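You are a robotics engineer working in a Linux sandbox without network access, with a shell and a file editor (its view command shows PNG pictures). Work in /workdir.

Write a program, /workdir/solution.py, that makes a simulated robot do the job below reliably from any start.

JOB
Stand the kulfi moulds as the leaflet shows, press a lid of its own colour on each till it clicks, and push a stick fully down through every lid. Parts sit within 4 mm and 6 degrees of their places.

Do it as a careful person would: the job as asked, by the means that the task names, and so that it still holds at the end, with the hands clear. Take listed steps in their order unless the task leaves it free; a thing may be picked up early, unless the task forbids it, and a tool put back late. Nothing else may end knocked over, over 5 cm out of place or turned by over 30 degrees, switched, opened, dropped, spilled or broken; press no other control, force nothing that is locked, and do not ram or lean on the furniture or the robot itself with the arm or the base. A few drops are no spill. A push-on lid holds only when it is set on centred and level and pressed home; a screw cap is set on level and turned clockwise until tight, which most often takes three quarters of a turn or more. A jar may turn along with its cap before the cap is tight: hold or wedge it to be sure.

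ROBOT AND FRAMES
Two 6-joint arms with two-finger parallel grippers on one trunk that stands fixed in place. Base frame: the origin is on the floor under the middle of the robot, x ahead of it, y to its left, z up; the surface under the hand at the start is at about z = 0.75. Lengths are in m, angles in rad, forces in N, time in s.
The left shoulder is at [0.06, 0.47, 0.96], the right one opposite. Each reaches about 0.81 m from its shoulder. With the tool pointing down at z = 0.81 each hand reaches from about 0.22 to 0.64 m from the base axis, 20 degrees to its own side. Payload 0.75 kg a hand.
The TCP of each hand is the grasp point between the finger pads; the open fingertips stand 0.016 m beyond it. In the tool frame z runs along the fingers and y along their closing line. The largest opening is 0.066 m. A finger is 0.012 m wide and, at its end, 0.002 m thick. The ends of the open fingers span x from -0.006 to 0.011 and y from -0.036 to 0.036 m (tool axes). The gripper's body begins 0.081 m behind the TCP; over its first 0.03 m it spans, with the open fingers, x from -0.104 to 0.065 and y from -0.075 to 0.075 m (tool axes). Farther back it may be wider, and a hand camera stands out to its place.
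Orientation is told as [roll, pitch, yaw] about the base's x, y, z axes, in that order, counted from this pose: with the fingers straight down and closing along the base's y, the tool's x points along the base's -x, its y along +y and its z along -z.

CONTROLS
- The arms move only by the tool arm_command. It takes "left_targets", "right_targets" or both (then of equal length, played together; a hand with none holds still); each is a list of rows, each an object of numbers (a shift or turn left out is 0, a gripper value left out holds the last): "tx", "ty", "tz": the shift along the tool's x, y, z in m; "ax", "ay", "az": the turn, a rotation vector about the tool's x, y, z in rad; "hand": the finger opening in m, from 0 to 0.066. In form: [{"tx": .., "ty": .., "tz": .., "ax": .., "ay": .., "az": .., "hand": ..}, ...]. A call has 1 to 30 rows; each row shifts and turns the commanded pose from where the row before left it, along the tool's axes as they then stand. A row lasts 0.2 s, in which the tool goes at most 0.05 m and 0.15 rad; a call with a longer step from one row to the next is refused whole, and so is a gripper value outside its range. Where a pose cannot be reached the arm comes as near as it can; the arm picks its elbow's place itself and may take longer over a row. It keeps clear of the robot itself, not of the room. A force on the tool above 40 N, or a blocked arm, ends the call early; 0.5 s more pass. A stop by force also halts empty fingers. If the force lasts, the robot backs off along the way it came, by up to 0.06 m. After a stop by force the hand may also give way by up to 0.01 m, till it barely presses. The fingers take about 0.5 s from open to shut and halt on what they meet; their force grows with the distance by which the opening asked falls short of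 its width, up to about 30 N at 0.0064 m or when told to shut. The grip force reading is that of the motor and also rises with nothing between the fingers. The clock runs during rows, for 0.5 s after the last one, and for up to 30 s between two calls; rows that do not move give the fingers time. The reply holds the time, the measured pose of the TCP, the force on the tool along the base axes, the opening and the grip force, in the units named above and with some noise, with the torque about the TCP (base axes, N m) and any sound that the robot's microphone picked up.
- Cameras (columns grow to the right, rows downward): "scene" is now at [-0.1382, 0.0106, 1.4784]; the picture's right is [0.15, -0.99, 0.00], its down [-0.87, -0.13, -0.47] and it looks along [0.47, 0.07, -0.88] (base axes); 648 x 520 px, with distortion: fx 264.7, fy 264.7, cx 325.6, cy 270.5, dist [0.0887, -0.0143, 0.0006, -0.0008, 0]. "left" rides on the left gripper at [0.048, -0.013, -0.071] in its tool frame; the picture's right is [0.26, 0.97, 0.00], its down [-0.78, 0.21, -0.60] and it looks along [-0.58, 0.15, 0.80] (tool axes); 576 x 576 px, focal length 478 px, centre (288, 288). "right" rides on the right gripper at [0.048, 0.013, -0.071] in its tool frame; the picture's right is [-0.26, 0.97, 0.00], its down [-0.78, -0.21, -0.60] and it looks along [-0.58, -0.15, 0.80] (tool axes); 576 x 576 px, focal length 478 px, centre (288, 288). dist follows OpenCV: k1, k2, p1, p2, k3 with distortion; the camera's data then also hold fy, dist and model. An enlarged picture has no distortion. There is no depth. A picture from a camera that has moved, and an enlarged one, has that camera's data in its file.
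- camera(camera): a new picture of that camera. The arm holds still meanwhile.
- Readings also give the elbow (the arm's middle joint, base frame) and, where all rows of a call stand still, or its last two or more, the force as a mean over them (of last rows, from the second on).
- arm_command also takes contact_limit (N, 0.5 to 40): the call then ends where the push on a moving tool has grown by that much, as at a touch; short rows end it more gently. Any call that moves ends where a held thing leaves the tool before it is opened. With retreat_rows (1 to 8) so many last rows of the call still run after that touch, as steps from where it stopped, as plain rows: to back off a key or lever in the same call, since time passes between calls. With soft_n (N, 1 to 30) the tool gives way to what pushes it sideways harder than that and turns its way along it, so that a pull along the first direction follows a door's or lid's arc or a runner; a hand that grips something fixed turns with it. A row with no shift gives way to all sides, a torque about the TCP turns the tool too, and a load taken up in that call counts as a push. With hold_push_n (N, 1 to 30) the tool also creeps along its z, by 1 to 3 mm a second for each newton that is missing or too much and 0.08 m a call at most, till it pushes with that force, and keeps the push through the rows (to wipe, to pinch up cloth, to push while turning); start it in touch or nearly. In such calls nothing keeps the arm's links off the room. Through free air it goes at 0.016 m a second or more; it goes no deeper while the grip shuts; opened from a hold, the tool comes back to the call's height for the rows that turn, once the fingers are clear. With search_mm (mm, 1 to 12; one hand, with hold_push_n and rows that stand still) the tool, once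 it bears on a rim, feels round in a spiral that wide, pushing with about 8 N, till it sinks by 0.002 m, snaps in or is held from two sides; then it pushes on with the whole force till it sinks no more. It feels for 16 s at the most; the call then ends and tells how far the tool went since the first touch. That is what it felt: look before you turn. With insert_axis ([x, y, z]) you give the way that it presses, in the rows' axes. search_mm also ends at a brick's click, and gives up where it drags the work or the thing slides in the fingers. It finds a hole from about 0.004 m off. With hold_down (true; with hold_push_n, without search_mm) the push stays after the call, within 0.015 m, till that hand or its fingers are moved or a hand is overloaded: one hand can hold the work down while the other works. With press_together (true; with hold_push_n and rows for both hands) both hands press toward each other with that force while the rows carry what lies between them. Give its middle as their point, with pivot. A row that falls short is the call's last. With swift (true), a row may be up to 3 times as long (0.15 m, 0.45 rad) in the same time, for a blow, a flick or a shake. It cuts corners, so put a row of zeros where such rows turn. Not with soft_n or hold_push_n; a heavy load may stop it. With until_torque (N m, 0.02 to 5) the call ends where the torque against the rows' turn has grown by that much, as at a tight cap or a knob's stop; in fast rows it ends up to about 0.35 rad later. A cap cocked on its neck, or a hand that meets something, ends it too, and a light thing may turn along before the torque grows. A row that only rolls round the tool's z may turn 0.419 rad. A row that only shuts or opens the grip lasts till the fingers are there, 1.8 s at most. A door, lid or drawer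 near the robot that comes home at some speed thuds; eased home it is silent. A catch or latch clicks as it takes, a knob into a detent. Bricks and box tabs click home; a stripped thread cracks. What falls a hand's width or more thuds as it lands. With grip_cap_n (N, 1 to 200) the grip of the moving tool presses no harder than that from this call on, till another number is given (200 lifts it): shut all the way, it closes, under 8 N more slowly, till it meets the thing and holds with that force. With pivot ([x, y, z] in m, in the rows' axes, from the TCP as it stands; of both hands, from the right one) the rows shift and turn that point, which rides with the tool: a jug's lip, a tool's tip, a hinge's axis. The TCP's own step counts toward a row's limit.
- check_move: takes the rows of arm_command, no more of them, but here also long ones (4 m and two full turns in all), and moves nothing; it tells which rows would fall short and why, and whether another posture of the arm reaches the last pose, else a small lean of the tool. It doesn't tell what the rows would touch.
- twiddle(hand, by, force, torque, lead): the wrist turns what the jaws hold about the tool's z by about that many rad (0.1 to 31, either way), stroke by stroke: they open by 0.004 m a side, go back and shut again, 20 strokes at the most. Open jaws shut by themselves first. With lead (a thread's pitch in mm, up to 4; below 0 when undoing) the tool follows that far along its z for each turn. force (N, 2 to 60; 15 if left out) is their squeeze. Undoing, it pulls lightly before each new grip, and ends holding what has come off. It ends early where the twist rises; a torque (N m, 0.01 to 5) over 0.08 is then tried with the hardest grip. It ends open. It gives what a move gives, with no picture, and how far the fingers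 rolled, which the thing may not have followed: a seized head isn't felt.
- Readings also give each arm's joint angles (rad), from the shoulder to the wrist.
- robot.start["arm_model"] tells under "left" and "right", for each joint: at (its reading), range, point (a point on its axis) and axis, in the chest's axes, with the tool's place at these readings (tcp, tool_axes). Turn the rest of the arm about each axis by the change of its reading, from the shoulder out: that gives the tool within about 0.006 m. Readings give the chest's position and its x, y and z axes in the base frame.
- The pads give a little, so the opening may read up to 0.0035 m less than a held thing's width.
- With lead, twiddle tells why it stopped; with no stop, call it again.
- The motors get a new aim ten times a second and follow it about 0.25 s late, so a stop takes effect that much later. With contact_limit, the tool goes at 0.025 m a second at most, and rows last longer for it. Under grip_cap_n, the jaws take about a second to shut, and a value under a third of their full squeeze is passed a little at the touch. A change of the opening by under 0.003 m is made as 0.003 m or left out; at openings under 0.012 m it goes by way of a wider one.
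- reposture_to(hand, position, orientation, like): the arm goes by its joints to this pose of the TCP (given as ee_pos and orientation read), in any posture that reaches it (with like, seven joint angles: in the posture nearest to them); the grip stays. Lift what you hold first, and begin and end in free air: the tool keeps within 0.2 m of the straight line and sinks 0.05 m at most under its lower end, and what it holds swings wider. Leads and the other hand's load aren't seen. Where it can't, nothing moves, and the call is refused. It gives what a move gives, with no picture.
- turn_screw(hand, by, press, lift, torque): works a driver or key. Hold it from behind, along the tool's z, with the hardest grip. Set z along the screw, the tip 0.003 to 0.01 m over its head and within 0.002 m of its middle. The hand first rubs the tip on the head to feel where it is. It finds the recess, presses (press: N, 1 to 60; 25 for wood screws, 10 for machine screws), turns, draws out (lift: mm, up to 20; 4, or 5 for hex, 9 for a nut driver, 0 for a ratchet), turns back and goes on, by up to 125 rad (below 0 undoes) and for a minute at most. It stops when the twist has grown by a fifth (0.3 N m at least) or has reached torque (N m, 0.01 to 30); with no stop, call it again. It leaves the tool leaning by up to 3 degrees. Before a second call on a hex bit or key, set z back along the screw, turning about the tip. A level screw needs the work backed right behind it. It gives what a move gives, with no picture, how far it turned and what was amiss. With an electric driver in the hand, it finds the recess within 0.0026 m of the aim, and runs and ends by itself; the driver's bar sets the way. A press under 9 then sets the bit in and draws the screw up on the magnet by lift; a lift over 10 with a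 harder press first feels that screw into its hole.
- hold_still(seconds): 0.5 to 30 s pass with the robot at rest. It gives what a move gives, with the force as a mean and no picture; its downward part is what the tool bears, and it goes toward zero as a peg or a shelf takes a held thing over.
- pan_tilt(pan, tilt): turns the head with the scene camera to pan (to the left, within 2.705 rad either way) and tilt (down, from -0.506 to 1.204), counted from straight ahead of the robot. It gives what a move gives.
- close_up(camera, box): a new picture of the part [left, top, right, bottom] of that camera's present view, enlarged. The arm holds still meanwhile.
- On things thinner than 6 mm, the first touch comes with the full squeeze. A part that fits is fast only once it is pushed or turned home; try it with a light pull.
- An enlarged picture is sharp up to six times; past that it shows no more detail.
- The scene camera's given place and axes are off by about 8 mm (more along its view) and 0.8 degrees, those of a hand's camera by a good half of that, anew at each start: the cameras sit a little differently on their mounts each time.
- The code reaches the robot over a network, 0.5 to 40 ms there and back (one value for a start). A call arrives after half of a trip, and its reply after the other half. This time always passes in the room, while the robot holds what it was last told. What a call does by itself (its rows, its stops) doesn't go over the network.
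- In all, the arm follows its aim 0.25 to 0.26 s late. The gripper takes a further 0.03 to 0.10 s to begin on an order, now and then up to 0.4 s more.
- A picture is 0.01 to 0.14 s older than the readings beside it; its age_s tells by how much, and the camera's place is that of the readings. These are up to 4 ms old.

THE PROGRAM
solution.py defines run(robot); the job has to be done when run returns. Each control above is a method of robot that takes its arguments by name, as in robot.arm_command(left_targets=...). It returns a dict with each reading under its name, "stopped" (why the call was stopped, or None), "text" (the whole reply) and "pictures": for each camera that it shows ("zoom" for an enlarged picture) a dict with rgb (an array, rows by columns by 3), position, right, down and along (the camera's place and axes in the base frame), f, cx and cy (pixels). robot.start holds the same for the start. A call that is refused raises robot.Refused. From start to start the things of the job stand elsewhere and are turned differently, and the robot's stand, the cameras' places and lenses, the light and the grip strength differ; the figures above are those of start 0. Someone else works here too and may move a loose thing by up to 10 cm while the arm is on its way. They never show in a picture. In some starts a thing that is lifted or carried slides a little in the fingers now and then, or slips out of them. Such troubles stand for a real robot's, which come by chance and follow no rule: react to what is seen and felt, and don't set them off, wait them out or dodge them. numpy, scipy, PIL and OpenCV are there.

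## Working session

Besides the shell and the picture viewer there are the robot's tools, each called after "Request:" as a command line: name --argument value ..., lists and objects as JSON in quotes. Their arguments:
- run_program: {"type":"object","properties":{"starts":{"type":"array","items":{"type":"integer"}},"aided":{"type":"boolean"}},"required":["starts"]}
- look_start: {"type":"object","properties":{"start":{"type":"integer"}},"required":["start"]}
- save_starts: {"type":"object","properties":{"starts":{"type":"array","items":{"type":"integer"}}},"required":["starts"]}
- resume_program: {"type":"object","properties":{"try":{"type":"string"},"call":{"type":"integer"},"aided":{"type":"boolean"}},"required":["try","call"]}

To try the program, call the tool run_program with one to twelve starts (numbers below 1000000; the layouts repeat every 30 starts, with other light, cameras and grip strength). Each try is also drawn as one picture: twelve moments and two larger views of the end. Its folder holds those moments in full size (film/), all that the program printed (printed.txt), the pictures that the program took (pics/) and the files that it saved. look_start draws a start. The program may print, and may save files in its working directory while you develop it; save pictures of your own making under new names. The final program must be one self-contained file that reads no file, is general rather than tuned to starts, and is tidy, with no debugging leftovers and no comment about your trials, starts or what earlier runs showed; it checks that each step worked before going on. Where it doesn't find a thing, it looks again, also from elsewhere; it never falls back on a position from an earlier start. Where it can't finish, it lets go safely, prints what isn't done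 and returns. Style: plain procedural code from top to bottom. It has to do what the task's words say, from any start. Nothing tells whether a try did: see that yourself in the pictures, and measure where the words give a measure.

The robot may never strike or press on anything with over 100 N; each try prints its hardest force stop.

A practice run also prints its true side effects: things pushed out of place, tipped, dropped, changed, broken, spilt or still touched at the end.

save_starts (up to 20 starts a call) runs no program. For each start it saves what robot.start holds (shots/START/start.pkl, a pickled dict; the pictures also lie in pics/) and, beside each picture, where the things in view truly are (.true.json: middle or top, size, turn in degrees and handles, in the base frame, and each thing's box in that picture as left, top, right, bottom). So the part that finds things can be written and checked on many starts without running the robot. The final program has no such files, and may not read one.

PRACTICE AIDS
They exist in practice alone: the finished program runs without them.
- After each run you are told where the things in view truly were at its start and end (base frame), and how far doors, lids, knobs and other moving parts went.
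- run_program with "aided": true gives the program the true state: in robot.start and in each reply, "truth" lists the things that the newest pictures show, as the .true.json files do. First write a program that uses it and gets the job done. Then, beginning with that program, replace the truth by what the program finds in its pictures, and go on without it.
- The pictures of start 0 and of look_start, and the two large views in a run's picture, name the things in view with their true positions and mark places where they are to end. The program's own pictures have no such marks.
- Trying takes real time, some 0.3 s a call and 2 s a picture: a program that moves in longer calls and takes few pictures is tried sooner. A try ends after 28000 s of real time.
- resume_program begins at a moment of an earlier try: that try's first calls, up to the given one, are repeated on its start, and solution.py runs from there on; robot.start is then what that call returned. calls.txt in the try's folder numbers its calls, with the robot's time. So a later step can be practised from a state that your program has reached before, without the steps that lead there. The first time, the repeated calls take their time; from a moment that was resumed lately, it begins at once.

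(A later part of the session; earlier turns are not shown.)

View /workdir/runs/002_start1/pics/000_scene.png

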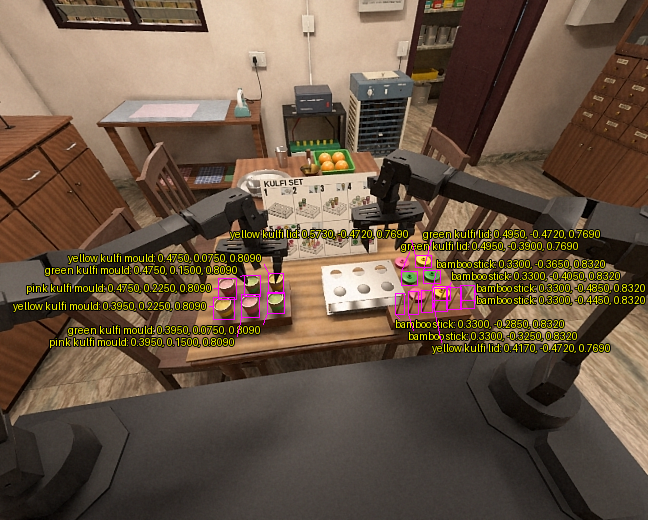

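```bash
cd /workdir; cat > tab.py <<'E'
import json,pickle,glob
for s in range(40):
    th={}
    for c in ['scene','left','right']:
        for t in json.load(open(f'shots/{s}/pics/000_{c}.true.json'))['things']:
            th[(t['name'],tuple(t['centre']))]=t
    d=pickle.load(open(f'shots/{s}/start.pkl','rb'))
    print('START',s,'L',d['left_ee_pos'],'R',d['right_ee_pos'],'head',d['head pan, tilt'], d['pictures']['scene']['position'], d['pictures']['scene']['f'])
    for kind in ['mould','lid','stick']:
        print('   ',kind,' '.join(f"{k[0][0]}({k[1][0]:.3f},{k[1][1]:.3f},{k[1][2]:.3f})" for k in sorted(th,key=lambda k:k[1]) if kind in k[0]))
    oth=[k for k in th if not any(x in k[0] for x in ['mould','lid','stick'])]
    if oth: print('    other',oth)
E
python3 tab.py
```

```text
START 0 L [0.3743, 0.3528, 1.0411] R [0.351, -0.0094, 0.9815] head [0.152, 1.077] [-0.1382  0.0106  1.4784] 264.7
    mould g(0.395,0.275,0.809) p(0.395,0.350,0.809) y(0.395,0.425,0.809) y(0.475,0.275,0.809) g(0.475,0.350,0.809) p(0.475,0.425,0.809)
    lid y(0.417,-0.272,0.769) g(0.495,-0.272,0.769) g(0.495,-0.190,0.769) y(0.573,-0.272,0.769)
    stick b(0.330,-0.285,0.832) b(0.330,-0.245,0.832) b(0.330,-0.205,0.832) b(0.330,-0.165,0.832) b(0.330,-0.125,0.832) b(0.330,-0.085,0.832)
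START 1 L [0.343, 0.0834, 1.0044] R [0.3591, -0.2136, 1.059] head [-0.12, 0.805] [-0.1199 -0.0106  1.5   ] 266.2
    mould g(0.395,0.075,0.809) p(0.395,0.150,0.809) y(0.395,0.225,0.809) y(0.475,0.075,0.809) g(0.475,0.150,0.809) p(0.475,0.225,0.809)
    lid y(0.417,-0.472,0.769) g(0.495,-0.472,0.769) g(0.495,-0.390,0.769) y(0.573,-0.472,0.769)
    stick b(0.330,-0.485,0.832) b(0.330,-0.445,0.832) b(0.330,-0.405,0.832) b(0.330,-0.365,0.832) b(0.330,-0.325,0.832) b(0.330,-0.285,0.832)
START 2 L [0.3409, 0.0908, 1.0195] R [0.3527, -0.2236, 1.0665] head [-0.042, 0.639] [-0.1115 -0.004   1.5152] 252.6
    mould g(0.445,0.075,0.809) p(0.445,0.150,0.809) y(0.445,0.225,0.809) y(0.525,0.075,0.809) g(0.525,0.150,0.809) p(0.525,0.225,0.809)
    lid y(0.467,-0.472,0.769) g(0.545,-0.472,0.769) g(0.545,-0.390,0.769) y(0.623,-0.472,0.769)
    stick b(0.380,-0.485,0.832) b(0.380,-0.445,0.832) b(0.380,-0.405,0.832) b(0.380,-0.365,0.832) b(0.380,-0.325,0.832) b(0.380,-0.285,0.832)
START 3 L [0.3011, 0.1875, 1.1018] R [0.337, -0.1026, 0.9834] head [-0.019, 0.761] [-0.117  -0.0017  1.5038] 322.6
    mould g(0.445,0.175,0.809) p(0.445,0.250,0.809) y(0.445,0.325,0.809) y(0.525,0.175,0.809) g(0.525,0.250,0.809) p(0.525,0.325,0.809)
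    lid y(0.467,-0.372,0.769) g(0.545,-0.372,0.769) g(0.545,-0.290,0.769) y(0.623,-0.372,0.769)
    stick b(0.380,-0.385,0.832) b(0.380,-0.345,0.832) b(0.380,-0.305,0.832) b(0.380,-0.265,0.832) b(0.380,-0.225,0.832) b(0.380,-0.185,0.832)
START 4 L [0.3105, 0.1692, 1.0588] R [0.2807, -0.0634, 1.057] head [-0.035, 0.74] [-0.116  -0.0031  1.5057] 278.7
    mould g(0.495,0.225,0.809) p(0.495,0.300,0.809) y(0.495,0.375,0.809) y(0.575,0.225,0.809) g(0.575,0.300,0.809) p(0.575,0.375,0.809)
    lid y(0.517,-0.322,0.769) g(0.595,-0.322,0.769) g(0.595,-0.240,0.769) y(0.673,-0.322,0.769)
    stick b(0.430,-0.335,0.832) b(0.430,-0.295,0.832) b(0.430,-0.255,0.832) b(0.430,-0.215,0.832) b(0.430,-0.175,0.832) b(0.430,-0.135,0.832)
START 5 L [0.2784, 0.0779, 1.0506] R [0.3748, -0.2485, 1.0431] head [-0.126, 0.864] [-0.1234 -0.0105  1.4948] 279.6
    mould g(0.495,0.075,0.809) p(0.495,0.150,0.809) y(0.495,0.225,0.809) y(0.575,0.075,0.809) g(0.575,0.150,0.809) p(0.575,0.225,0.809)
    lid y(0.517,-0.472,0.769) g(0.595,-0.472,0.769) g(0.595,-0.390,0.769) y(0.673,-0.472,0.769)
    stick b(0.430,-0.485,0.832) b(0.430,-0.445,0.832) b(0.430,-0.405,0.832) b(0.430,-0.365,0.832) b(0.430,-0.325,0.832) b(0.430,-0.285,0.832)
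START 6 L [0.3387, 0.2455, 1.0779] R [0.286, -0.0304, 1.0529] head [0.124, 0.899] [-0.1255  0.0101  1.492 ] 307.2
    mould g(0.445,0.275,0.809) p(0.445,0.350,0.809) y(0.445,0.425,0.809) y(0.525,0.275,0.809) g(0.525,0.350,0.809) p(0.525,0.425,0.809)
    lid y(0.467,-0.272,0.769) g(0.545,-0.272,0.769) g(0.545,-0.190,0.769) y(0.623,-0.272,0.769)
    stick b(0.380,-0.285,0.832) b(0.380,-0.245,0.832) b(0.380,-0.205,0.832) b(0.380,-0.165,0.832) b(0.380,-0.125,0.832) b(0.380,-0.085,0.832)
START 7 L [0.3904, 0.3756, 1.0461] R [0.2869, -0.0175, 1.0378] head [0.024, 0.82] [-0.1202  0.0021  1.4985] 293.6
    mould g(0.445,0.275,0.809) p(0.445,0.350,0.809) y(0.445,0.425,0.809) y(0.525,0.275,0.809) g(0.525,0.350,0.809) p(0.525,0.425,0.809)
    lid y(0.467,-0.272,0.769) g(0.545,-0.272,0.769) g(0.545,-0.190,0.769) y(0.623,-0.272,0.769)
    stick b(0.380,-0.285,0.832) b(0.380,-0.245,0.832) b(0.380,-0.205,0.832) b(0.380,-0.165,0.832) b(0.380,-0.125,0.832) b(0.380,-0.085,0.832)
START 8 L [0.3851, 0.1612, 0.9838] R [0.3405, -0.7004, 1.0516] head [0.035, 0.714] [-0.1147  0.0033  1.5081] 262.9
    mould g(0.545,0.175,0.809) p(0.545,0.250,0.809) y(0.545,0.325,0.809) y(0.625,0.175,0.809) g(0.625,0.250,0.809) p(0.625,0.325,0.809)
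    lid y(0.567,-0.372,0.769) g(0.645,-0.372,0.769) g(0.645,-0.290,0.769) y(0.723,-0.372,0.769)
    stick b(0.480,-0.385,0.832) b(0.480,-0.345,0.832) b(0.480,-0.305,0.832) b(0.480,-0.265,0.832) b(0.480,-0.225,0.832) b(0.480,-0.185,0.832)
START 9 L [0.3335, 0.119, 1.033] R [0.3197, -0.7231, 1.035] head [0.059, 0.585] [-0.1096  0.0059  1.5204] 240.0
    mould g(0.545,0.125,0.809) p(0.545,0.200,0.809) y(0.545,0.275,0.809) y(0.625,0.125,0.809) g(0.625,0.200,0.809) p(0.625,0.275,0.809)
    lid y(0.567,-0.422,0.769) g(0.645,-0.422,0.769) g(0.645,-0.340,0.769) y(0.723,-0.422,0.769)
    stick b(0.480,-0.435,0.832) b(0.480,-0.395,0.832) b(0.480,-0.355,0.832) b(0.480,-0.315,0.832) b(0.480,-0.275,0.832) b(0.480,-0.235,0.832)
START 10 L [0.3456, 0.2356, 1.0808] R [0.3565, -0.6755, 0.9737] head [0.007, 0.937] [-1.2740e-01  6.0000e-04  1.4888e+00] 323.0
    mould g(0.545,0.225,0.809) p(0.545,0.300,0.809) y(0.545,0.375,0.809) y(0.625,0.225,0.809) g(0.625,0.300,0.809) p(0.625,0.375,0.809)
    lid y(0.567,-0.322,0.769) g(0.645,-0.322,0.769) g(0.645,-0.240,0.769) y(0.723,-0.322,0.769)
    stick b(0.480,-0.335,0.832) b(0.480,-0.295,0.832) b(0.480,-0.255,0.832) b(0.480,-0.215,0.832) b(0.480,-0.175,0.832) b(0.480,-0.135,0.832)
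START 11 L [0.3394, 0.0979, 1.0286] R [0.3326, -0.1179, 0.9838] head [-0.168, 0.862] [-0.1237 -0.0141  1.495 ] 300.8
    mould g(0.445,0.125,0.809) p(0.445,0.200,0.809) y(0.445,0.275,0.809) y(0.525,0.125,0.809) g(0.525,0.200,0.809) p(0.525,0.275,0.809)
    lid y(0.467,-0.422,0.769) g(0.545,-0.422,0.769) g(0.545,-0.340,0.769) y(0.623,-0.422,0.769)
    stick b(0.380,-0.435,0.832) b(0.380,-0.395,0.832) b(0.380,-0.355,0.832) b(0.380,-0.315,0.832) b(0.380,-0.275,0.832) b(0.380,-0.235,0.832)
START 12 L [0.3052, 0.1812, 1.0876] R [0.3419, -0.0845, 0.9826] head [0.026, 0.702] [-0.1141  0.0025  1.5093] 282.8
    mould g(0.445,0.175,0.809) p(0.445,0.250,0.809) y(0.445,0.325,0.809) y(0.525,0.175,0.809) g(0.525,0.250,0.809) p(0.525,0.325,0.809)
    lid y(0.467,-0.372,0.769) g(0.545,-0.372,0.769) g(0.545,-0.290,0.769) y(0.623,-0.372,0.769)
    stick b(0.380,-0.385,0.832) b(0.380,-0.345,0.832) b(0.380,-0.305,0.832) b(0.380,-0.265,0.832) b(0.380,-0.225,0.832) b(0.380,-0.185,0.832)
START 13 L [0.3742, 0.2567, 1.0478] R [0.275, -0.0874, 1.0629] head [0.117, 1.11] [-0.1404  0.0079  1.4761] 253.9
    mould g(0.395,0.225,0.809) p(0.395,0.300,0.809) y(0.395,0.375,0.809) y(0.475,0.225,0.809) g(0.475,0.300,0.809) p(0.475,0.375,0.809)
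    lid y(0.417,-0.322,0.769) g(0.495,-0.322,0.769) g(0.495,-0.240,0.769) y(0.573,-0.322,0.769)
    stick b(0.330,-0.335,0.832) b(0.330,-0.295,0.832) b(0.330,-0.255,0.832) b(0.330,-0.215,0.832) b(0.330,-0.175,0.832) b(0.330,-0.135,0.832)
START 14 L [0.3401, 0.2432, 1.05] R [0.35, -0.0247, 0.9822] head [-0.068, 0.799] [-0.1135 -0.0063  1.4947] 265.9
    mould g(0.495,0.275,0.809) p(0.495,0.350,0.809) y(0.495,0.425,0.809) y(0.575,0.275,0.809) g(0.575,0.350,0.809) p(0.575,0.425,0.809)
    lid y(0.517,-0.272,0.769) g(0.595,-0.272,0.769) g(0.595,-0.190,0.769) y(0.673,-0.272,0.769)
    stick b(0.430,-0.285,0.832) b(0.430,-0.245,0.832) b(0.430,-0.205,0.832) b(0.430,-0.165,0.832) b(0.430,-0.125,0.832) b(0.430,-0.085,0.832)
START 15 L [0.3385, 0.0992, 1.005] R [0.2669, -0.111, 1.0857] head [-0.199, 0.766] [-0.1191 -0.0177  1.5033] 275.8
    mould g(0.395,0.125,0.809) p(0.395,0.200,0.809) y(0.395,0.275,0.809) y(0.475,0.125,0.809) g(0.475,0.200,0.809) p(0.475,0.275,0.809)
    lid y(0.417,-0.422,0.769) g(0.495,-0.422,0.769) g(0.495,-0.340,0.769) y(0.573,-0.422,0.769)
    stick b(0.330,-0.435,0.832) b(0.330,-0.395,0.832) b(0.330,-0.355,0.832) b(0.330,-0.315,0.832) b(0.330,-0.275,0.832) b(0.330,-0.235,0.832)
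START 16 L [0.333, 0.1194, 1.0498] R [0.3863, -0.2589, 1.0614] head [-0.234, 0.918] [-0.1283 -0.0188  1.4904] 324.8
    mould g(0.395,0.075,0.809) p(0.395,0.150,0.809) y(0.395,0.225,0.809) y(0.475,0.075,0.809) g(0.475,0.150,0.809) p(0.475,0.225,0.809)
    lid y(0.417,-0.472,0.769) g(0.495,-0.472,0.769) g(0.495,-0.390,0.769) y(0.573,-0.472,0.769)
    stick b(0.330,-0.485,0.832) b(0.330,-0.445,0.832) b(0.330,-0.405,0.832) b(0.330,-0.365,0.832) b(0.330,-0.325,0.832) b(0.330,-0.285,0.832)
START 17 L [0.3159, 0.1581, 1.0215] R [0.3399, -0.091, 0.9834] head [-0.171, 0.997] [-0.1324 -0.0128  1.4843] 284.1
    mould g(0.495,0.175,0.809) p(0.495,0.250,0.809) y(0.495,0.325,0.809) y(0.575,0.175,0.809) g(0.575,0.250,0.809) p(0.575,0.325,0.809)
    lid y(0.517,-0.372,0.769) g(0.595,-0.372,0.769) g(0.595,-0.290,0.769) y(0.673,-0.372,0.769)
    stick b(0.430,-0.385,0.832) b(0.430,-0.345,0.832) b(0.430,-0.305,0.832) b(0.430,-0.265,0.832) b(0.430,-0.225,0.832) b(0.430,-0.185,0.832)
START 18 L [0.3076, 0.7325, 0.9727] R [0.3416, -0.6989, 1.0517] head [0.079, 0.702] [-0.1144  0.0074  1.5093] 266.5
    mould g(0.495,0.175,0.809) p(0.495,0.250,0.809) y(0.495,0.325,0.809) y(0.575,0.175,0.809) g(0.575,0.250,0.809) p(0.575,0.325,0.809)
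    lid y(0.517,-0.372,0.769) g(0.595,-0.372,0.769) g(0.595,-0.290,0.769) y(0.673,-0.372,0.769)
    stick b(0.430,-0.385,0.832) b(0.430,-0.345,0.832) b(0.430,-0.305,0.832) b(0.430,-0.265,0.832) b(0.430,-0.225,0.832) b(0.430,-0.185,0.832)
START 19 L [0.4006, 0.3102, 1.0131] R [0.2842, -0.048, 1.0668] head [-0.04, 0.63] [-0.1112 -0.0039  1.516 ] 238.4
    mould g(0.495,0.275,0.809) p(0.495,0.350,0.809) y(0.495,0.425,0.809) y(0.575,0.275,0.809) g(0.575,0.350,0.809) p(0.575,0.425,0.809)
    lid y(0.517,-0.272,0.769) g(0.595,-0.272,0.769) g(0.595,-0.190,0.769) y(0.673,-0.272,0.769)
    stick b(0.430,-0.285,0.832) b(0.430,-0.245,0.832) b(0.430,-0.205,0.832) b(0.430,-0.165,0.832) b(0.430,-0.125,0.832) b(0.430,-0.085,0.832)
START 20 L [0.2973, 0.1933, 1.1143] R [0.3315, -0.1217, 1.043] head [-0.099, 0.761] [-0.1175 -0.0089  1.5038] 305.0
    mould g(0.395,0.175,0.809) p(0.395,0.250,0.809) y(0.395,0.325,0.809) y(0.475,0.175,0.809) g(0.475,0.250,0.809) p(0.475,0.325,0.809)
    lid y(0.417,-0.372,0.769) g(0.495,-0.372,0.769) g(0.495,-0.290,0.769) y(0.573,-0.372,0.769)
    stick b(0.330,-0.385,0.832) b(0.330,-0.345,0.832) b(0.330,-0.305,0.832) b(0.330,-0.265,0.832) b(0.330,-0.225,0.832) b(0.330,-0.185,0.832)
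START 21 L [0.4038, 0.3295, 1.0516] R [0.3352, -0.1086, 0.9841] head [0.112, 0.754] [-0.1172  0.0099  1.5045] 233.0
    mould g(0.395,0.225,0.809) p(0.395,0.300,0.809) y(0.395,0.375,0.809) y(0.475,0.225,0.809) g(0.475,0.300,0.809) p(0.475,0.375,0.809)
    lid y(0.417,-0.322,0.769) g(0.495,-0.322,0.769) g(0.495,-0.240,0.769) y(0.573,-0.322,0.769)
    stick b(0.330,-0.335,0.832) b(0.330,-0.295,0.832) b(0.330,-0.255,0.832) b(0.330,-0.215,0.832) b(0.330,-0.175,0.832) b(0.330,-0.135,0.832)
START 22 L [0.3468, 0.2336, 1.0069] R [0.357, -0.6759, 0.9742] head [0.145, 0.759] [-0.1178  0.013   1.504 ] 285.9
    mould g(0.545,0.225,0.809) p(0.545,0.300,0.809) y(0.545,0.375,0.809) y(0.625,0.225,0.809) g(0.625,0.300,0.809) p(0.625,0.375,0.809)
    lid y(0.567,-0.322,0.769) g(0.645,-0.322,0.769) g(0.645,-0.240,0.769) y(0.723,-0.322,0.769)
    stick b(0.480,-0.335,0.832) b(0.480,-0.295,0.832) b(0.480,-0.255,0.832) b(0.480,-0.215,0.832) b(0.480,-0.175,0.832) b(0.480,-0.135,0.832)
START 23 L [0.3071, 0.1765, 1.0607] R [0.3284, -0.129, 1.0398] head [-0.164, 0.876] [-0.1246 -0.0137  1.4939] 296.3
    mould g(0.445,0.175,0.809) p(0.445,0.250,0.809) y(0.445,0.325,0.809) y(0.525,0.175,0.809) g(0.525,0.250,0.809) p(0.525,0.325,0.809)
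    lid y(0.467,-0.372,0.769) g(0.545,-0.372,0.769) g(0.545,-0.290,0.769) y(0.623,-0.372,0.769)
    stick b(0.380,-0.385,0.832) b(0.380,-0.345,0.832) b(0.380,-0.305,0.832) b(0.380,-0.265,0.832) b(0.380,-0.225,0.832) b(0.380,-0.185,0.832)
START 24 L [0.2677, 0.1111, 1.0726] R [0.342, -0.0843, 1.0051] head [-0.138, 0.674] [-0.1137 -0.0129  1.5119] 238.5
    mould g(0.445,0.175,0.809) p(0.445,0.250,0.809) y(0.445,0.325,0.809) y(0.525,0.175,0.809) g(0.525,0.250,0.809) p(0.525,0.325,0.809)
    lid y(0.467,-0.372,0.769) g(0.545,-0.372,0.769) g(0.545,-0.290,0.769) y(0.623,-0.372,0.769)
    stick b(0.380,-0.385,0.832) b(0.380,-0.345,0.832) b(0.380,-0.305,0.832) b(0.380,-0.265,0.832) b(0.380,-0.225,0.832) b(0.380,-0.185,0.832)
START 25 L [0.3365, 0.1098, 1.0424] R [0.3327, -0.1165, 1.0083] head [-0.166, 0.894] [-0.1257 -0.0136  1.4923] 288.2
    mould g(0.445,0.125,0.809) p(0.445,0.200,0.809) y(0.445,0.275,0.809) y(0.525,0.125,0.809) g(0.525,0.200,0.809) p(0.525,0.275,0.809)
    lid y(0.467,-0.422,0.769) g(0.545,-0.422,0.769) g(0.545,-0.340,0.769) y(0.623,-0.422,0.769)
    stick b(0.380,-0.435,0.832) b(0.380,-0.395,0.832) b(0.380,-0.355,0.832) b(0.380,-0.315,0.832) b(0.380,-0.275,0.832) b(0.380,-0.235,0.832)
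START 26 L [0.3716, 0.1906, 0.9848] R [0.3165, -0.1575, 1.0438] head [-0.035, 0.986] [-0.1308 -0.0026  1.4849] 322.9
    mould g(0.395,0.125,0.809) p(0.395,0.200,0.809) y(0.395,0.275,0.809) y(0.475,0.125,0.809) g(0.475,0.200,0.809) p(0.475,0.275,0.809)
    lid y(0.417,-0.422,0.769) g(0.495,-0.422,0.769) g(0.495,-0.340,0.769) y(0.573,-0.422,0.769)
    stick b(0.330,-0.435,0.832) b(0.330,-0.395,0.832) b(0.330,-0.355,0.832) b(0.330,-0.315,0.832) b(0.330,-0.275,0.832) b(0.330,-0.235,0.832)
START 27 L [0.362, 0.2094, 1.043] R [0.3324, -0.118, 1.0475] head [0.106, 0.796] [-0.1193  0.0094  1.5007] 249.9
    mould g(0.495,0.225,0.809) p(0.495,0.300,0.809) y(0.495,0.375,0.809) y(0.575,0.225,0.809) g(0.575,0.300,0.809) p(0.575,0.375,0.809)
    lid y(0.517,-0.322,0.769) g(0.595,-0.322,0.769) g(0.595,-0.240,0.769) y(0.673,-0.322,0.769)
    stick b(0.430,-0.335,0.832) b(0.430,-0.295,0.832) b(0.430,-0.255,0.832) b(0.430,-0.215,0.832) b(0.430,-0.175,0.832) b(0.430,-0.135,0.832)
START 28 L [0.2886, 0.7525, 1.0802] R [0.3569, -0.6757, 0.9751] head [-0.037, 0.651] [-0.112  -0.0036  1.514 ] 285.6
    mould g(0.545,0.225,0.809) p(0.545,0.300,0.809) y(0.545,0.375,0.809) y(0.625,0.225,0.809) g(0.625,0.300,0.809) p(0.625,0.375,0.809)
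    lid y(0.567,-0.322,0.769) g(0.645,-0.322,0.769) g(0.645,-0.240,0.769) y(0.723,-0.322,0.769)
    stick b(0.480,-0.335,0.832) b(0.480,-0.295,0.832) b(0.480,-0.255,0.832) b(0.480,-0.215,0.832) b(0.480,-0.175,0.832) b(0.480,-0.135,0.832)
START 29 L [0.3712, 0.1921, 1.0236] R [0.345, -0.0694, 0.9828] head [-0.009, 0.897] [-1.248e-01 -6.000e-04  1.492e+00] 319.5
    mould g(0.545,0.225,0.809) p(0.545,0.300,0.809) y(0.545,0.375,0.809) y(0.625,0.225,0.809) g(0.625,0.300,0.809) p(0.625,0.375,0.809)
    lid y(0.567,-0.322,0.769) g(0.645,-0.322,0.769) g(0.645,-0.240,0.769) y(0.723,-0.322,0.769)
    stick b(0.480,-0.335,0.832) b(0.480,-0.295,0.832) b(0.480,-0.255,0.832) b(0.480,-0.215,0.832) b(0.480,-0.175,0.832) b(0.480,-0.135,0.832)
START 30 L [0.3773, 0.2785, 1.0052] R [0.3465, -0.0606, 1.008] head [0.188, 0.885] [-0.1255  0.0156  1.493 ] 314.5
    mould g(0.395,0.275,0.809) p(0.395,0.350,0.809) y(0.395,0.425,0.809) y(0.475,0.275,0.809) g(0.475,0.350,0.809) p(0.475,0.425,0.809)
    lid y(0.417,-0.272,0.769) g(0.495,-0.272,0.769) g(0.495,-0.190,0.769) y(0.573,-0.272,0.769)
    stick b(0.330,-0.285,0.832) b(0.330,-0.245,0.832) b(0.330,-0.205,0.832) b(0.330,-0.165,0.832) b(0.330,-0.125,0.832) b(0.330,-0.085,0.832)
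START 31 L [0.339, 0.0981, 0.9836] R [0.3515, -0.2259, 1.0429] head [-0.311, 1.082] [-0.141  -0.0212  1.478 ] 246.7
    mould g(0.395,0.075,0.809) p(0.395,0.150,0.809) y(0.395,0.225,0.809) y(0.475,0.075,0.809) g(0.475,0.150,0.809) p(0.475,0.225,0.809)
    lid y(0.417,-0.472,0.769) g(0.495,-0.472,0.769) g(0.495,-0.390,0.769) y(0.573,-0.472,0.769)
    stick b(0.330,-0.485,0.832) b(0.330,-0.445,0.832) b(0.330,-0.405,0.832) b(0.330,-0.365,0.832) b(0.330,-0.325,0.832) b(0.330,-0.285,0.832)
START 32 L [0.3345, 0.112, 0.9837] R [0.3018, -0.1847, 1.111] head [-0.253, 0.836] [-0.1237 -0.0215  1.4973] 249.2
    mould g(0.445,0.075,0.809) p(0.445,0.150,0.809) y(0.445,0.225,0.809) y(0.525,0.075,0.809) g(0.525,0.150,0.809) p(0.525,0.225,0.809)
    lid y(0.467,-0.472,0.769) g(0.545,-0.472,0.769) g(0.545,-0.390,0.769) y(0.623,-0.472,0.769)
    stick b(0.380,-0.485,0.832) b(0.380,-0.445,0.832) b(0.380,-0.405,0.832) b(0.380,-0.365,0.832) b(0.380,-0.325,0.832) b(0.380,-0.285,0.832)
START 33 L [0.3607, 0.2113, 1.0256] R [0.3252, -0.1367, 1.0224] head [-0.161, 0.855] [-0.1232 -0.0136  1.4956] 277.2
    mould g(0.445,0.175,0.809) p(0.445,0.250,0.809) y(0.445,0.325,0.809) y(0.525,0.175,0.809) g(0.525,0.250,0.809) p(0.525,0.325,0.809)
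    lid y(0.467,-0.372,0.769) g(0.545,-0.372,0.769) g(0.545,-0.290,0.769) y(0.623,-0.372,0.769)
    stick b(0.380,-0.385,0.832) b(0.380,-0.345,0.832) b(0.380,-0.305,0.832) b(0.380,-0.265,0.832) b(0.380,-0.225,0.832) b(0.380,-0.185,0.832)
START 34 L [0.3073, 0.1759, 1.0901] R [0.3318, -0.1181, 1.0097] head [0.063, 0.906] [-0.1255  0.0052  1.4913] 286.8
    mould g(0.495,0.225,0.809) p(0.495,0.300,0.809) y(0.495,0.375,0.809) y(0.575,0.225,0.809) g(0.575,0.300,0.809) p(0.575,0.375,0.809)
    lid y(0.517,-0.322,0.769) g(0.595,-0.322,0.769) g(0.595,-0.240,0.769) y(0.673,-0.322,0.769)
    stick b(0.430,-0.335,0.832) b(0.430,-0.295,0.832) b(0.430,-0.255,0.832) b(0.430,-0.215,0.832) b(0.430,-0.175,0.832) b(0.430,-0.135,0.832)
START 35 L [0.3355, 0.1108, 1.0295] R [0.3527, -0.2226, 1.0111] head [-0.166, 0.923] [-0.1276 -0.0132  1.4899] 264.3
    mould g(0.495,0.075,0.809) p(0.495,0.150,0.809) y(0.495,0.225,0.809) y(0.575,0.075,0.809) g(0.575,0.150,0.809) p(0.575,0.225,0.809)
    lid y(0.517,-0.472,0.769) g(0.595,-0.472,0.769) g(0.595,-0.390,0.769) y(0.673,-0.472,0.769)
    stick b(0.430,-0.485,0.832) b(0.430,-0.445,0.832) b(0.430,-0.405,0.832) b(0.430,-0.365,0.832) b(0.430,-0.325,0.832) b(0.430,-0.285,0.832)
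START 36 L [0.3968, 0.3655, 1.0319] R [0.3505, -0.0159, 0.9816] head [0.171, 1.028] [-0.1348  0.0125  1.4818] 333.1
    mould g(0.445,0.275,0.809) p(0.445,0.350,0.809) y(0.445,0.425,0.809) y(0.525,0.275,0.809) g(0.525,0.350,0.809) p(0.525,0.425,0.809)
    lid y(0.467,-0.272,0.769) g(0.545,-0.272,0.769) g(0.545,-0.190,0.769) y(0.623,-0.272,0.769)
    stick b(0.380,-0.285,0.832) b(0.380,-0.245,0.832) b(0.380,-0.205,0.832) b(0.380,-0.165,0.832) b(0.380,-0.125,0.832) b(0.380,-0.085,0.832)
START 37 L [0.3803, 0.2616, 1.0072] R [0.2846, -0.0426, 1.0353] head [0.145, 0.923] [-0.1274  0.0117  1.4899] 294.7
    mould g(0.445,0.275,0.809) p(0.445,0.350,0.809) y(0.445,0.425,0.809) y(0.525,0.275,0.809) g(0.525,0.350,0.809) p(0.525,0.425,0.809)
    lid y(0.467,-0.272,0.769) g(0.545,-0.272,0.769) g(0.545,-0.190,0.769) y(0.623,-0.272,0.769)
    stick b(0.380,-0.285,0.832) b(0.380,-0.245,0.832) b(0.380,-0.205,0.832) b(0.380,-0.165,0.832) b(0.380,-0.125,0.832) b(0.380,-0.085,0.832)
START 38 L [0.3103, 0.7324, 1.0477] R [0.4176, -0.7648, 1.0107] head [-0.099, 0.59] [-0.1101 -0.0096  1.5198] 271.6
    mould g(0.545,0.175,0.809) p(0.545,0.250,0.809) y(0.545,0.325,0.809) y(0.625,0.175,0.809) g(0.625,0.250,0.809) p(0.625,0.325,0.809)
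    lid y(0.567,-0.372,0.769) g(0.645,-0.372,0.769) g(0.645,-0.290,0.769) y(0.723,-0.372,0.769)
    stick b(0.480,-0.385,0.832) b(0.480,-0.345,0.832) b(0.480,-0.305,0.832) b(0.480,-0.265,0.832) b(0.480,-0.225,0.832) b(0.480,-0.185,0.832)
START 39 L [0.3369, 0.1086, 1.0457] R [0.3769, -0.1776, 0.9843] head [-0.138, 0.784] [-0.1191 -0.0122  1.5018] 300.3
    mould g(0.545,0.125,0.809) p(0.545,0.200,0.809) y(0.545,0.275,0.809) y(0.625,0.125,0.809) g(0.625,0.200,0.809) p(0.625,0.275,0.809)
    lid y(0.567,-0.422,0.769) g(0.645,-0.422,0.769) g(0.645,-0.340,0.769) y(0.723,-0.422,0.769)
    stick b(0.480,-0.435,0.832) b(0.480,-0.395,0.832) b(0.480,-0.355,0.832) b(0.480,-0.315,0.832) b(0.480,-0.275,0.832) b(0.480,-0.235,0.832)
```

```bash
cd /workdir; cat > solution.py <<'E'
import numpy as np
def run(robot):
    print(robot.start.get('truth'))
    r=robot.close_up(camera='scene',box=[275,60,425,180])
    print(r['text'])
    r=robot.close_up(camera='scene',box=[200,160,310,245])
    r=robot.close_up(camera='scene',box=[310,160,420,245])
    r=robot.close_up(camera='scene',box=[370,175,480,260])
    print({k:(v if k!='rgb' else v.shape) for k,v in r['pictures']['zoom'].items()})
E
```

```text
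(no output)
```

Request:
run_program --starts '[8]' --aided true

```text
start 8: the program ran to its end; ended at 0 s after 4 calls; force stops 0; side effects: none; picture: runs/004_start8/film.png
truly, at the start (base frame, m): green kulfi mould middle [0.625, 0.25, 0.809], turned -90.0 degrees; bamboo stick middle [0.48, -0.185, 0.832], turned -90.0 degrees; green kulfi mould middle [0.545, 0.175, 0.809], turned -90.0 degrees; bamboo stick middle [0.48, -0.225, 0.832], turned -90.0 degrees; yellow kulfi mould middle [0.545, 0.325, 0.809], turned -90.0 degrees; bamboo stick middle [0.48, -0.265, 0.832], turned -90.0 degrees; yellow kulfi mould middle [0.625, 0.175, 0.809], turned -90.0 degrees; bamboo stick middle [0.48, -0.305, 0.832], turned -90.0 degrees; pink kulfi mould middle [0.625, 0.325, 0.809], turned -90.0 degrees; bamboo stick middle [0.48, -0.345, 0.832], turned -90.0 degrees; pink kulfi mould middle [0.545, 0.25, 0.809], turned -90.0 degrees; bamboo stick middle [0.48, -0.385, 0.832], turned -90.0 degrees; green kulfi lid middle [0.645, -0.29, 0.769], turned 0.0 degrees; green kulfi lid middle [0.645, -0.372, 0.769], turned 0.0 degrees; yellow kulfi lid middle [0.723, -0.372, 0.769], turned 0.0 degrees; yellow kulfi lid middle [0.567, -0.372, 0.769], turned -90.0 degrees
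truly, at the end (base frame, m): green kulfi mould middle [0.625, 0.25, 0.809], turned -90.0 degrees; bamboo stick middle [0.48, -0.185, 0.832], turned -90.0 degrees; green kulfi mould middle [0.545, 0.175, 0.809], turned -90.0 degrees; bamboo stick middle [0.48, -0.225, 0.832], turned -90.0 degrees; yellow kulfi mould middle [0.545, 0.325, 0.809], turned -90.0 degrees; bamboo stick middle [0.48, -0.265, 0.832], turned -90.0 degrees; yellow kulfi mould middle [0.625, 0.175, 0.809], turned -90.0 degrees; bamboo stick middle [0.48, -0.305, 0.832], turned -90.0 degrees; pink kulfi mould middle [0.625, 0.325, 0.809], turned -90.0 degrees; bamboo stick middle [0.48, -0.345, 0.832], turned -90.0 degrees; pink kulfi mould middle [0.545, 0.25, 0.809], turned -90.0 degrees; bamboo stick middle [0.48, -0.385, 0.832], turned -90.0 degrees; green kulfi lid middle [0.645, -0.29, 0.769], turned 0.0 degrees; green kulfi lid middle [0.645, -0.372, 0.769], turned 0.0 degrees; yellow kulfi lid middle [0.723, -0.372, 0.769], turned 0.0 degrees; yellow kulfi lid middle [0.567, -0.372, 0.769], turned -90.0 degrees
 0.859]}, {'name': 'bamboo stick', 'centre': [0.48, -0.185, 0.832], 'size': [0.006, 0.006, 0.135], 'yaw': -90.0, 'tilt': 0, 'foot_top_z': [0.765, 0.9]}, {'name': 'green kulfi mould', 'centre': [0.545, 0.175, 0.809], 'size': [0.046, 0.046, 0.1], 'yaw': -90.0, 'tilt': 0, 'foot_top_z': [0.759, 0.859]}, {'name': 'bamboo stick', 'centre': [0.48, -0.225, 0.832], 'size': [0.006, 0.006, 0.135], 'yaw': -90.0, 'tilt': 0, 'foot_top_z': [0.765, 0.9]}, {'name': 'yellow kulfi mould', 'centre': [0.545, 0.325, 0.809], 'size': [0.046, 0.046, 0.1], 'yaw': -90.0, 'tilt': 0, 'foot_top_z': [0.759, 0.859]}, {'name': 'bamboo stick', 'centre': [0.48, -0.265, 0.832], 'size': [0.006, 0.006, 0.135], 'yaw':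 -90.0, 'tilt': 0, 'foot_top_z': [0.765, 0.9]}, {'name': 'yellow kulfi mould', 'centre': [0.625, 0.175, 0.809], 'size': [0.046, 0.046, 0.1], 'yaw': -90.0, 'tilt': 0, 'foot_top_z': [0.759, 0.859]}, {'name': 'bamboo stick', 'centre': [0.48, -0.305, 0.832], 'size': [0.006, 0.006, 0.135], 'yaw': -90.0, 'tilt': 0, 'foot_top_z': [0.765, 0.9]}, {'name': 'pink kulfi mould', 'centre': [0.625, 0.325, 0.809], 'size': [0.046, 0.046, 0.1], 'yaw': -90.0, 'tilt': 0, 'foot_top_z': [0.759, 0.859]}, {'name': 'bamboo stick', 'centre': [0.48, -0.345, 0.832], 'size': [0.006, 0.006, 0.135], 'yaw': -90.0, 'tilt': 0, 'foot_top_z': [0.765, 0.9]}, {'name': 'pink kulfi mould', 'centre': [0.545, 0.25, 0.809], 'size': [0.046, 0.046, 0.1], 'yaw': -90.0, 'tilt': 0, 'foot_top_z': [0.759, 0.859]}, {'name': 'bamboo stick', 'centre': [0.48, -0.385, 0.832], 'size': [0.006, 0.006, 0.135], 'yaw': -90.0, 'tilt': 0, 'foot_top_z': [0.765, 0.9]}, {'name': 'green kulfi lid', 'centre': [0.645, -0.29, 0.769], 'size': [0.053, 0.053, 0.02], 'yaw': 0.0, 'tilt': 0, 'foot_top_z': [0.759, 0.779]}, {'name': 'green kulfi lid', 'centre': [0.645, -0.372, 0.769], 'size': [0.053, 0.053, 0.02], 'yaw': 0.0, 'tilt': 0, 'foot_top_z': [0.759, 0.779]}, {'name': 'yellow kulfi lid', 'centre': [0.723, -0.372, 0.769], 'size': [0.053, 0.053, 0.02], 'yaw': 0.0, 'tilt': 0, 'foot_top_z': [0.759, 0.779]}, {'name': 'yellow kulfi lid', 'centre': [0.567, -0.372, 0.769], 'size': [0.053, 0.053, 0.02], 'yaw': -90.0, 'tilt': 0, 'foot_top_z': [0.759, 0.779]}]
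4.40 times; it has an f, cx and cy of its own
{'position': array([-0.1147,  0.0033,  1.5081]), 'right': array([ 0.0353, -0.9994,  0.    ]), 'down': array([-0.6538, -0.0231, -0.7563]), 'along': array([ 0.7558,  0.0267, -0.6542]), 'f': 1598.1, 'cx': -266.7, 'cy': 577.7, 'age_s': 0.02, 'rgb': (520, 648, 3)}
```

```bash
cd /workdir; ls -R runs/004_start8; cat runs/004_start8/calls.txt
```

```text
runs/004_start8:
calls.txt
film
film.png
pics
printed.txt
solution.py

runs/004_start8/film:
00_0s.png
01_0s.png
02_0s.png
03_0s.png
04_0s.png
05_0s.png
06_0s.png
07_0s.png
08_0s.png
09_0s.png
10_0s.png
11_0s.png

runs/004_start8/pics:
000_left.json
000_left.png
000_right.json
000_right.png
000_scene.json
000_scene.png
001_zoom.json
001_zoom.png
002_zoom.json
002_zoom.png
003_zoom.json
003_zoom.png
004_zoom.json
004_zoom.png
1 0.1 s close_up
2 0.1 s close_up
3 0.1 s close_up
4 0.2 s close_up
```

View /workdir/runs/004_start8/film.png

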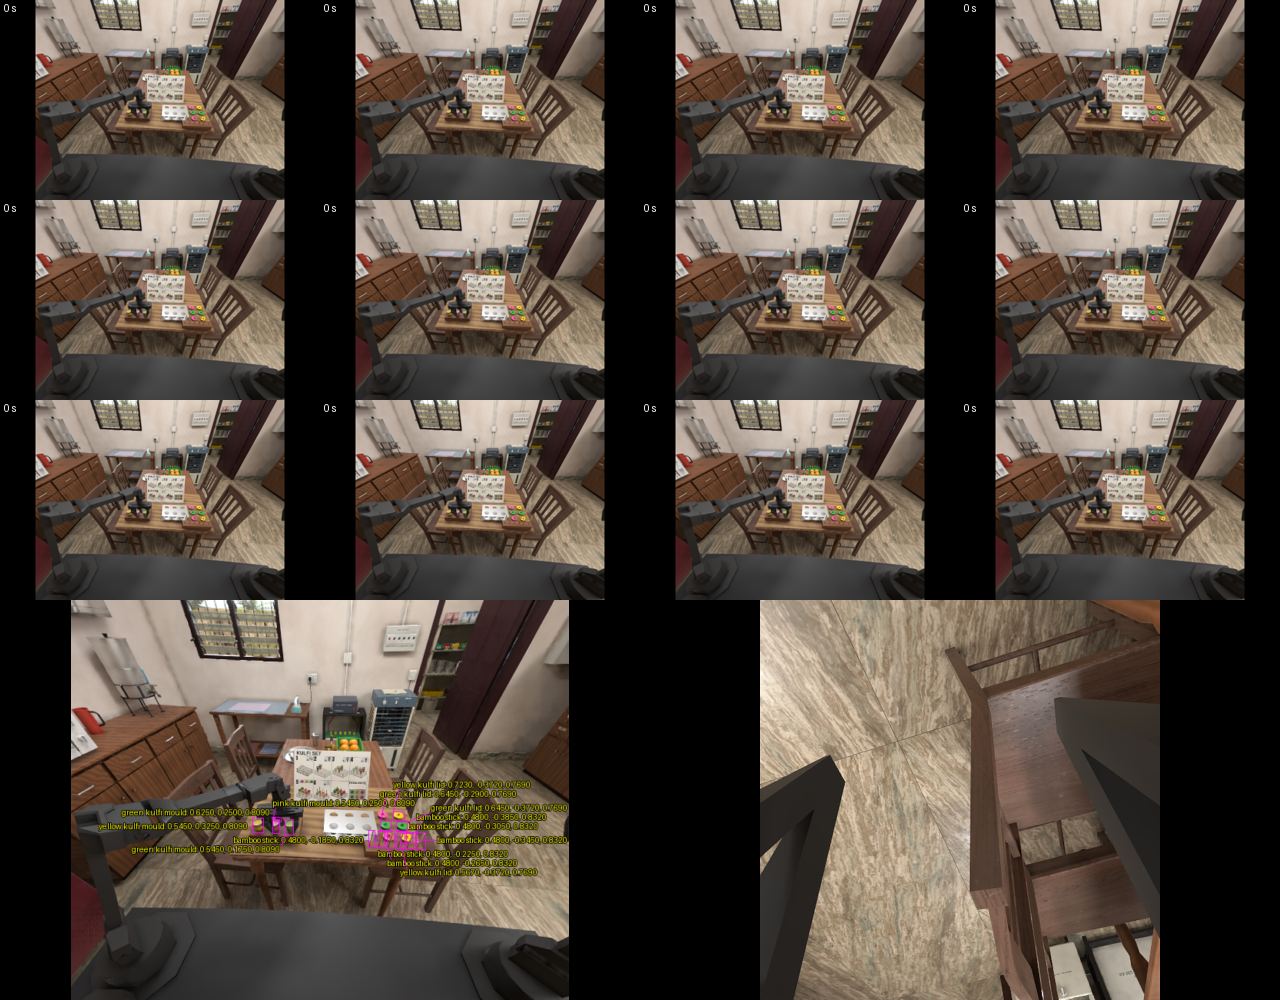

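```bash
cd /workdir; cat > solution.py <<'E'
import numpy as np
def run(robot):
    r=robot.close_up(camera='scene',box=[285,185,393,271])
    r=robot.close_up(camera='scene',box=[310,250,418,336])
    r=robot.close_up(camera='scene',box=[380,250,488,336])
    r=robot.close_up(camera='scene',box=[220,250,328,336])
E
```

```text
(no output)
```

Request:
run_program --starts '[8]' --aided true

```text
start 8: the program ran to its end; ended at 0 s after 4 calls; force stops 0; side effects: none; picture: runs/005_start8/film.png
truly, at the start (base frame, m): green kulfi mould middle [0.625, 0.25, 0.809], turned -90.0 degrees; bamboo stick middle [0.48, -0.185, 0.832], turned -90.0 degrees; green kulfi mould middle [0.545, 0.175, 0.809], turned -90.0 degrees; bamboo stick middle [0.48, -0.225, 0.832], turned -90.0 degrees; yellow kulfi mould middle [0.545, 0.325, 0.809], turned -90.0 degrees; bamboo stick middle [0.48, -0.265, 0.832], turned -90.0 degrees; yellow kulfi mould middle [0.625, 0.175, 0.809], turned -90.0 degrees; bamboo stick middle [0.48, -0.305, 0.832], turned -90.0 degrees; pink kulfi mould middle [0.625, 0.325, 0.809], turned -90.0 degrees; bamboo stick middle [0.48, -0.345, 0.832], turned -90.0 degrees; pink kulfi mould middle [0.545, 0.25, 0.809], turned -90.0 degrees; bamboo stick middle [0.48, -0.385, 0.832], turned -90.0 degrees; green kulfi lid middle [0.645, -0.29, 0.769], turned 0.0 degrees; green kulfi lid middle [0.645, -0.372, 0.769], turned 0.0 degrees; yellow kulfi lid middle [0.723, -0.372, 0.769], turned 0.0 degrees; yellow kulfi lid middle [0.567, -0.372, 0.769], turned -90.0 degrees
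truly, at the end (base frame, m): green kulfi mould middle [0.625, 0.25, 0.809], turned -90.0 degrees; bamboo stick middle [0.48, -0.185, 0.832], turned -90.0 degrees; green kulfi mould middle [0.545, 0.175, 0.809], turned -90.0 degrees; bamboo stick middle [0.48, -0.225, 0.832], turned -90.0 degrees; yellow kulfi mould middle [0.545, 0.325, 0.809], turned -90.0 degrees; bamboo stick middle [0.48, -0.265, 0.832], turned -90.0 degrees; yellow kulfi mould middle [0.625, 0.175, 0.809], turned -90.0 degrees; bamboo stick middle [0.48, -0.305, 0.832], turned -90.0 degrees; pink kulfi mould middle [0.625, 0.325, 0.809], turned -90.0 degrees; bamboo stick middle [0.48, -0.345, 0.832], turned -90.0 degrees; pink kulfi mould middle [0.545, 0.25, 0.809], turned -90.0 degrees; bamboo stick middle [0.48, -0.385, 0.832], turned -90.0 degrees; green kulfi lid middle [0.645, -0.29, 0.769], turned 0.0 degrees; green kulfi lid middle [0.645, -0.372, 0.769], turned 0.0 degrees; yellow kulfi lid middle [0.723, -0.372, 0.769], turned 0.0 degrees; yellow kulfi lid middle [0.567, -0.372, 0.769], turned -90.0 degrees
```

View /workdir/runs/005_start8/pics/001_zoom.png

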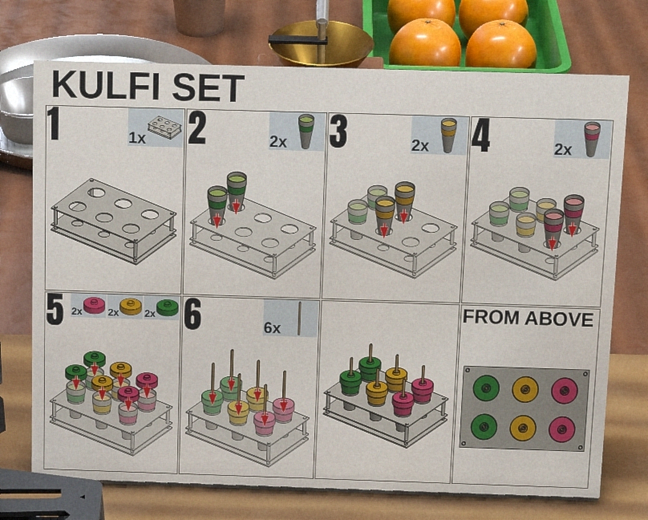

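View /workdir/runs/005_start8/pics/002_zoom.png

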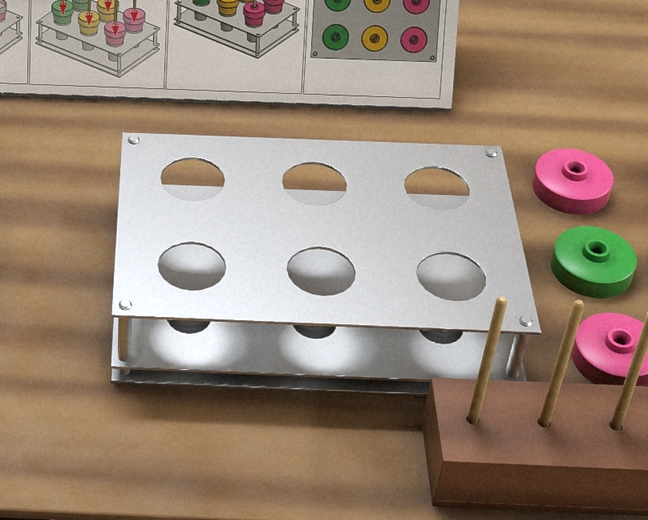

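View /workdir/runs/005_start8/pics/003_zoom.png

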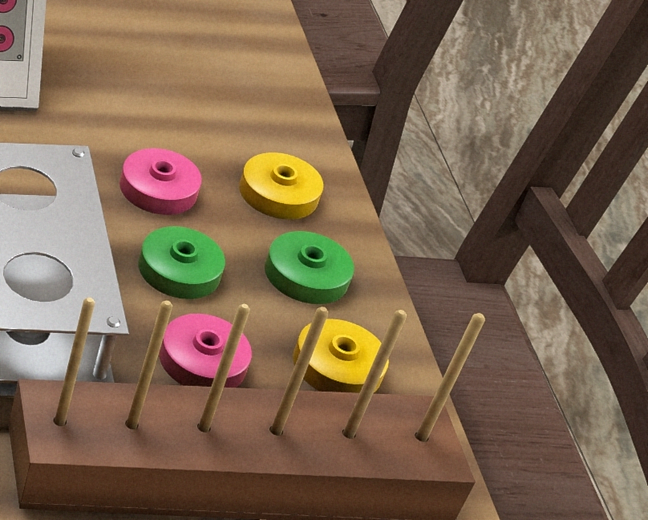

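View /workdir/runs/005_start8/pics/004_zoom.png

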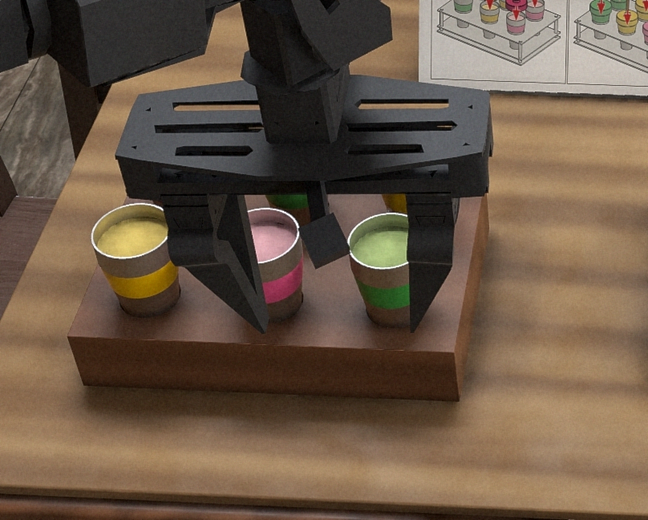

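```bash
cd /workdir; mkdir -p dev; cat > dev/base.py <<'E'
import time, pickle
import numpy as np, cv2
from scipy.spatial.transform import Rotation as Rot
np.set_printoptions(precision=4,suppress=True,linewidth=200)
R0=np.diag([-1.,1.,-1.])
def rpy(r,p,y): return Rot.from_euler('xyz',[r,p,y]).as_matrix()@R0
def pose(r,h): return np.array(r[h+'_ee_pos'],float), rpy(*r[h+'_orientation'])
def rows_to(p,R,p2,R2,step=0.04,astep=0.12,nmin=1):
    rv=Rot.from_matrix(R.T@R2).as_rotvec()
    n=int(max(nmin,np.ceil(np.linalg.norm(p2-p)/step),np.ceil(np.linalg.norm(rv)/astep)))
    rows=[];Rc=R
    for i in range(n):
        t=Rc.T@(p2-p)/n; a=rv/n
        rows.append(dict(tx=float(t[0]),ty=float(t[1]),tz=float(t[2]),ax=float(a[0]),ay=float(a[1]),az=float(a[2])))
        Rc=Rc@Rot.from_rotvec(a).as_matrix()
    return rows
E
cat dev/base.py > solution.py; cat >> solution.py <<'E'
def run(robot):
    h='right'
    p,R=pose(robot.start,h)
    def show(tag,r):
        print(tag,r['t'],r[h+'_ee_pos'],r[h+'_orientation'],r[h+'_force'],r['stopped'],list(r.get('pictures',{})))
    t0=time.time()
    r=robot.arm_command(right_targets=[{}]); print(r['text']); print(time.time()-t0); show('zero',r)
    for i in range(3):
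        r=robot.arm_command(right_targets=[{}]); show('zero',r)
    for ax in ['tz','tx','ty']:
        for d in [-0.04,0.04,-0.001,-0.001,-0.001,-0.001,-0.001,-0.001,0.001,0.001,0.001,0.001,0.001,0.001]:
            r=robot.arm_command(right_targets=[{ax:d}]); show(f'{ax} {d}',r)
    r=robot.hold_still(seconds=1); show('hold',r); print(r['text'])
    print(time.time()-t0)
    r=robot.check_move(right_targets=[{'tx':-0.4}]); print(r['text'])
    r=robot.camera(camera='right'); print(r['text'])
    print(time.time()-t0)
E
```

```text
(no output)
```

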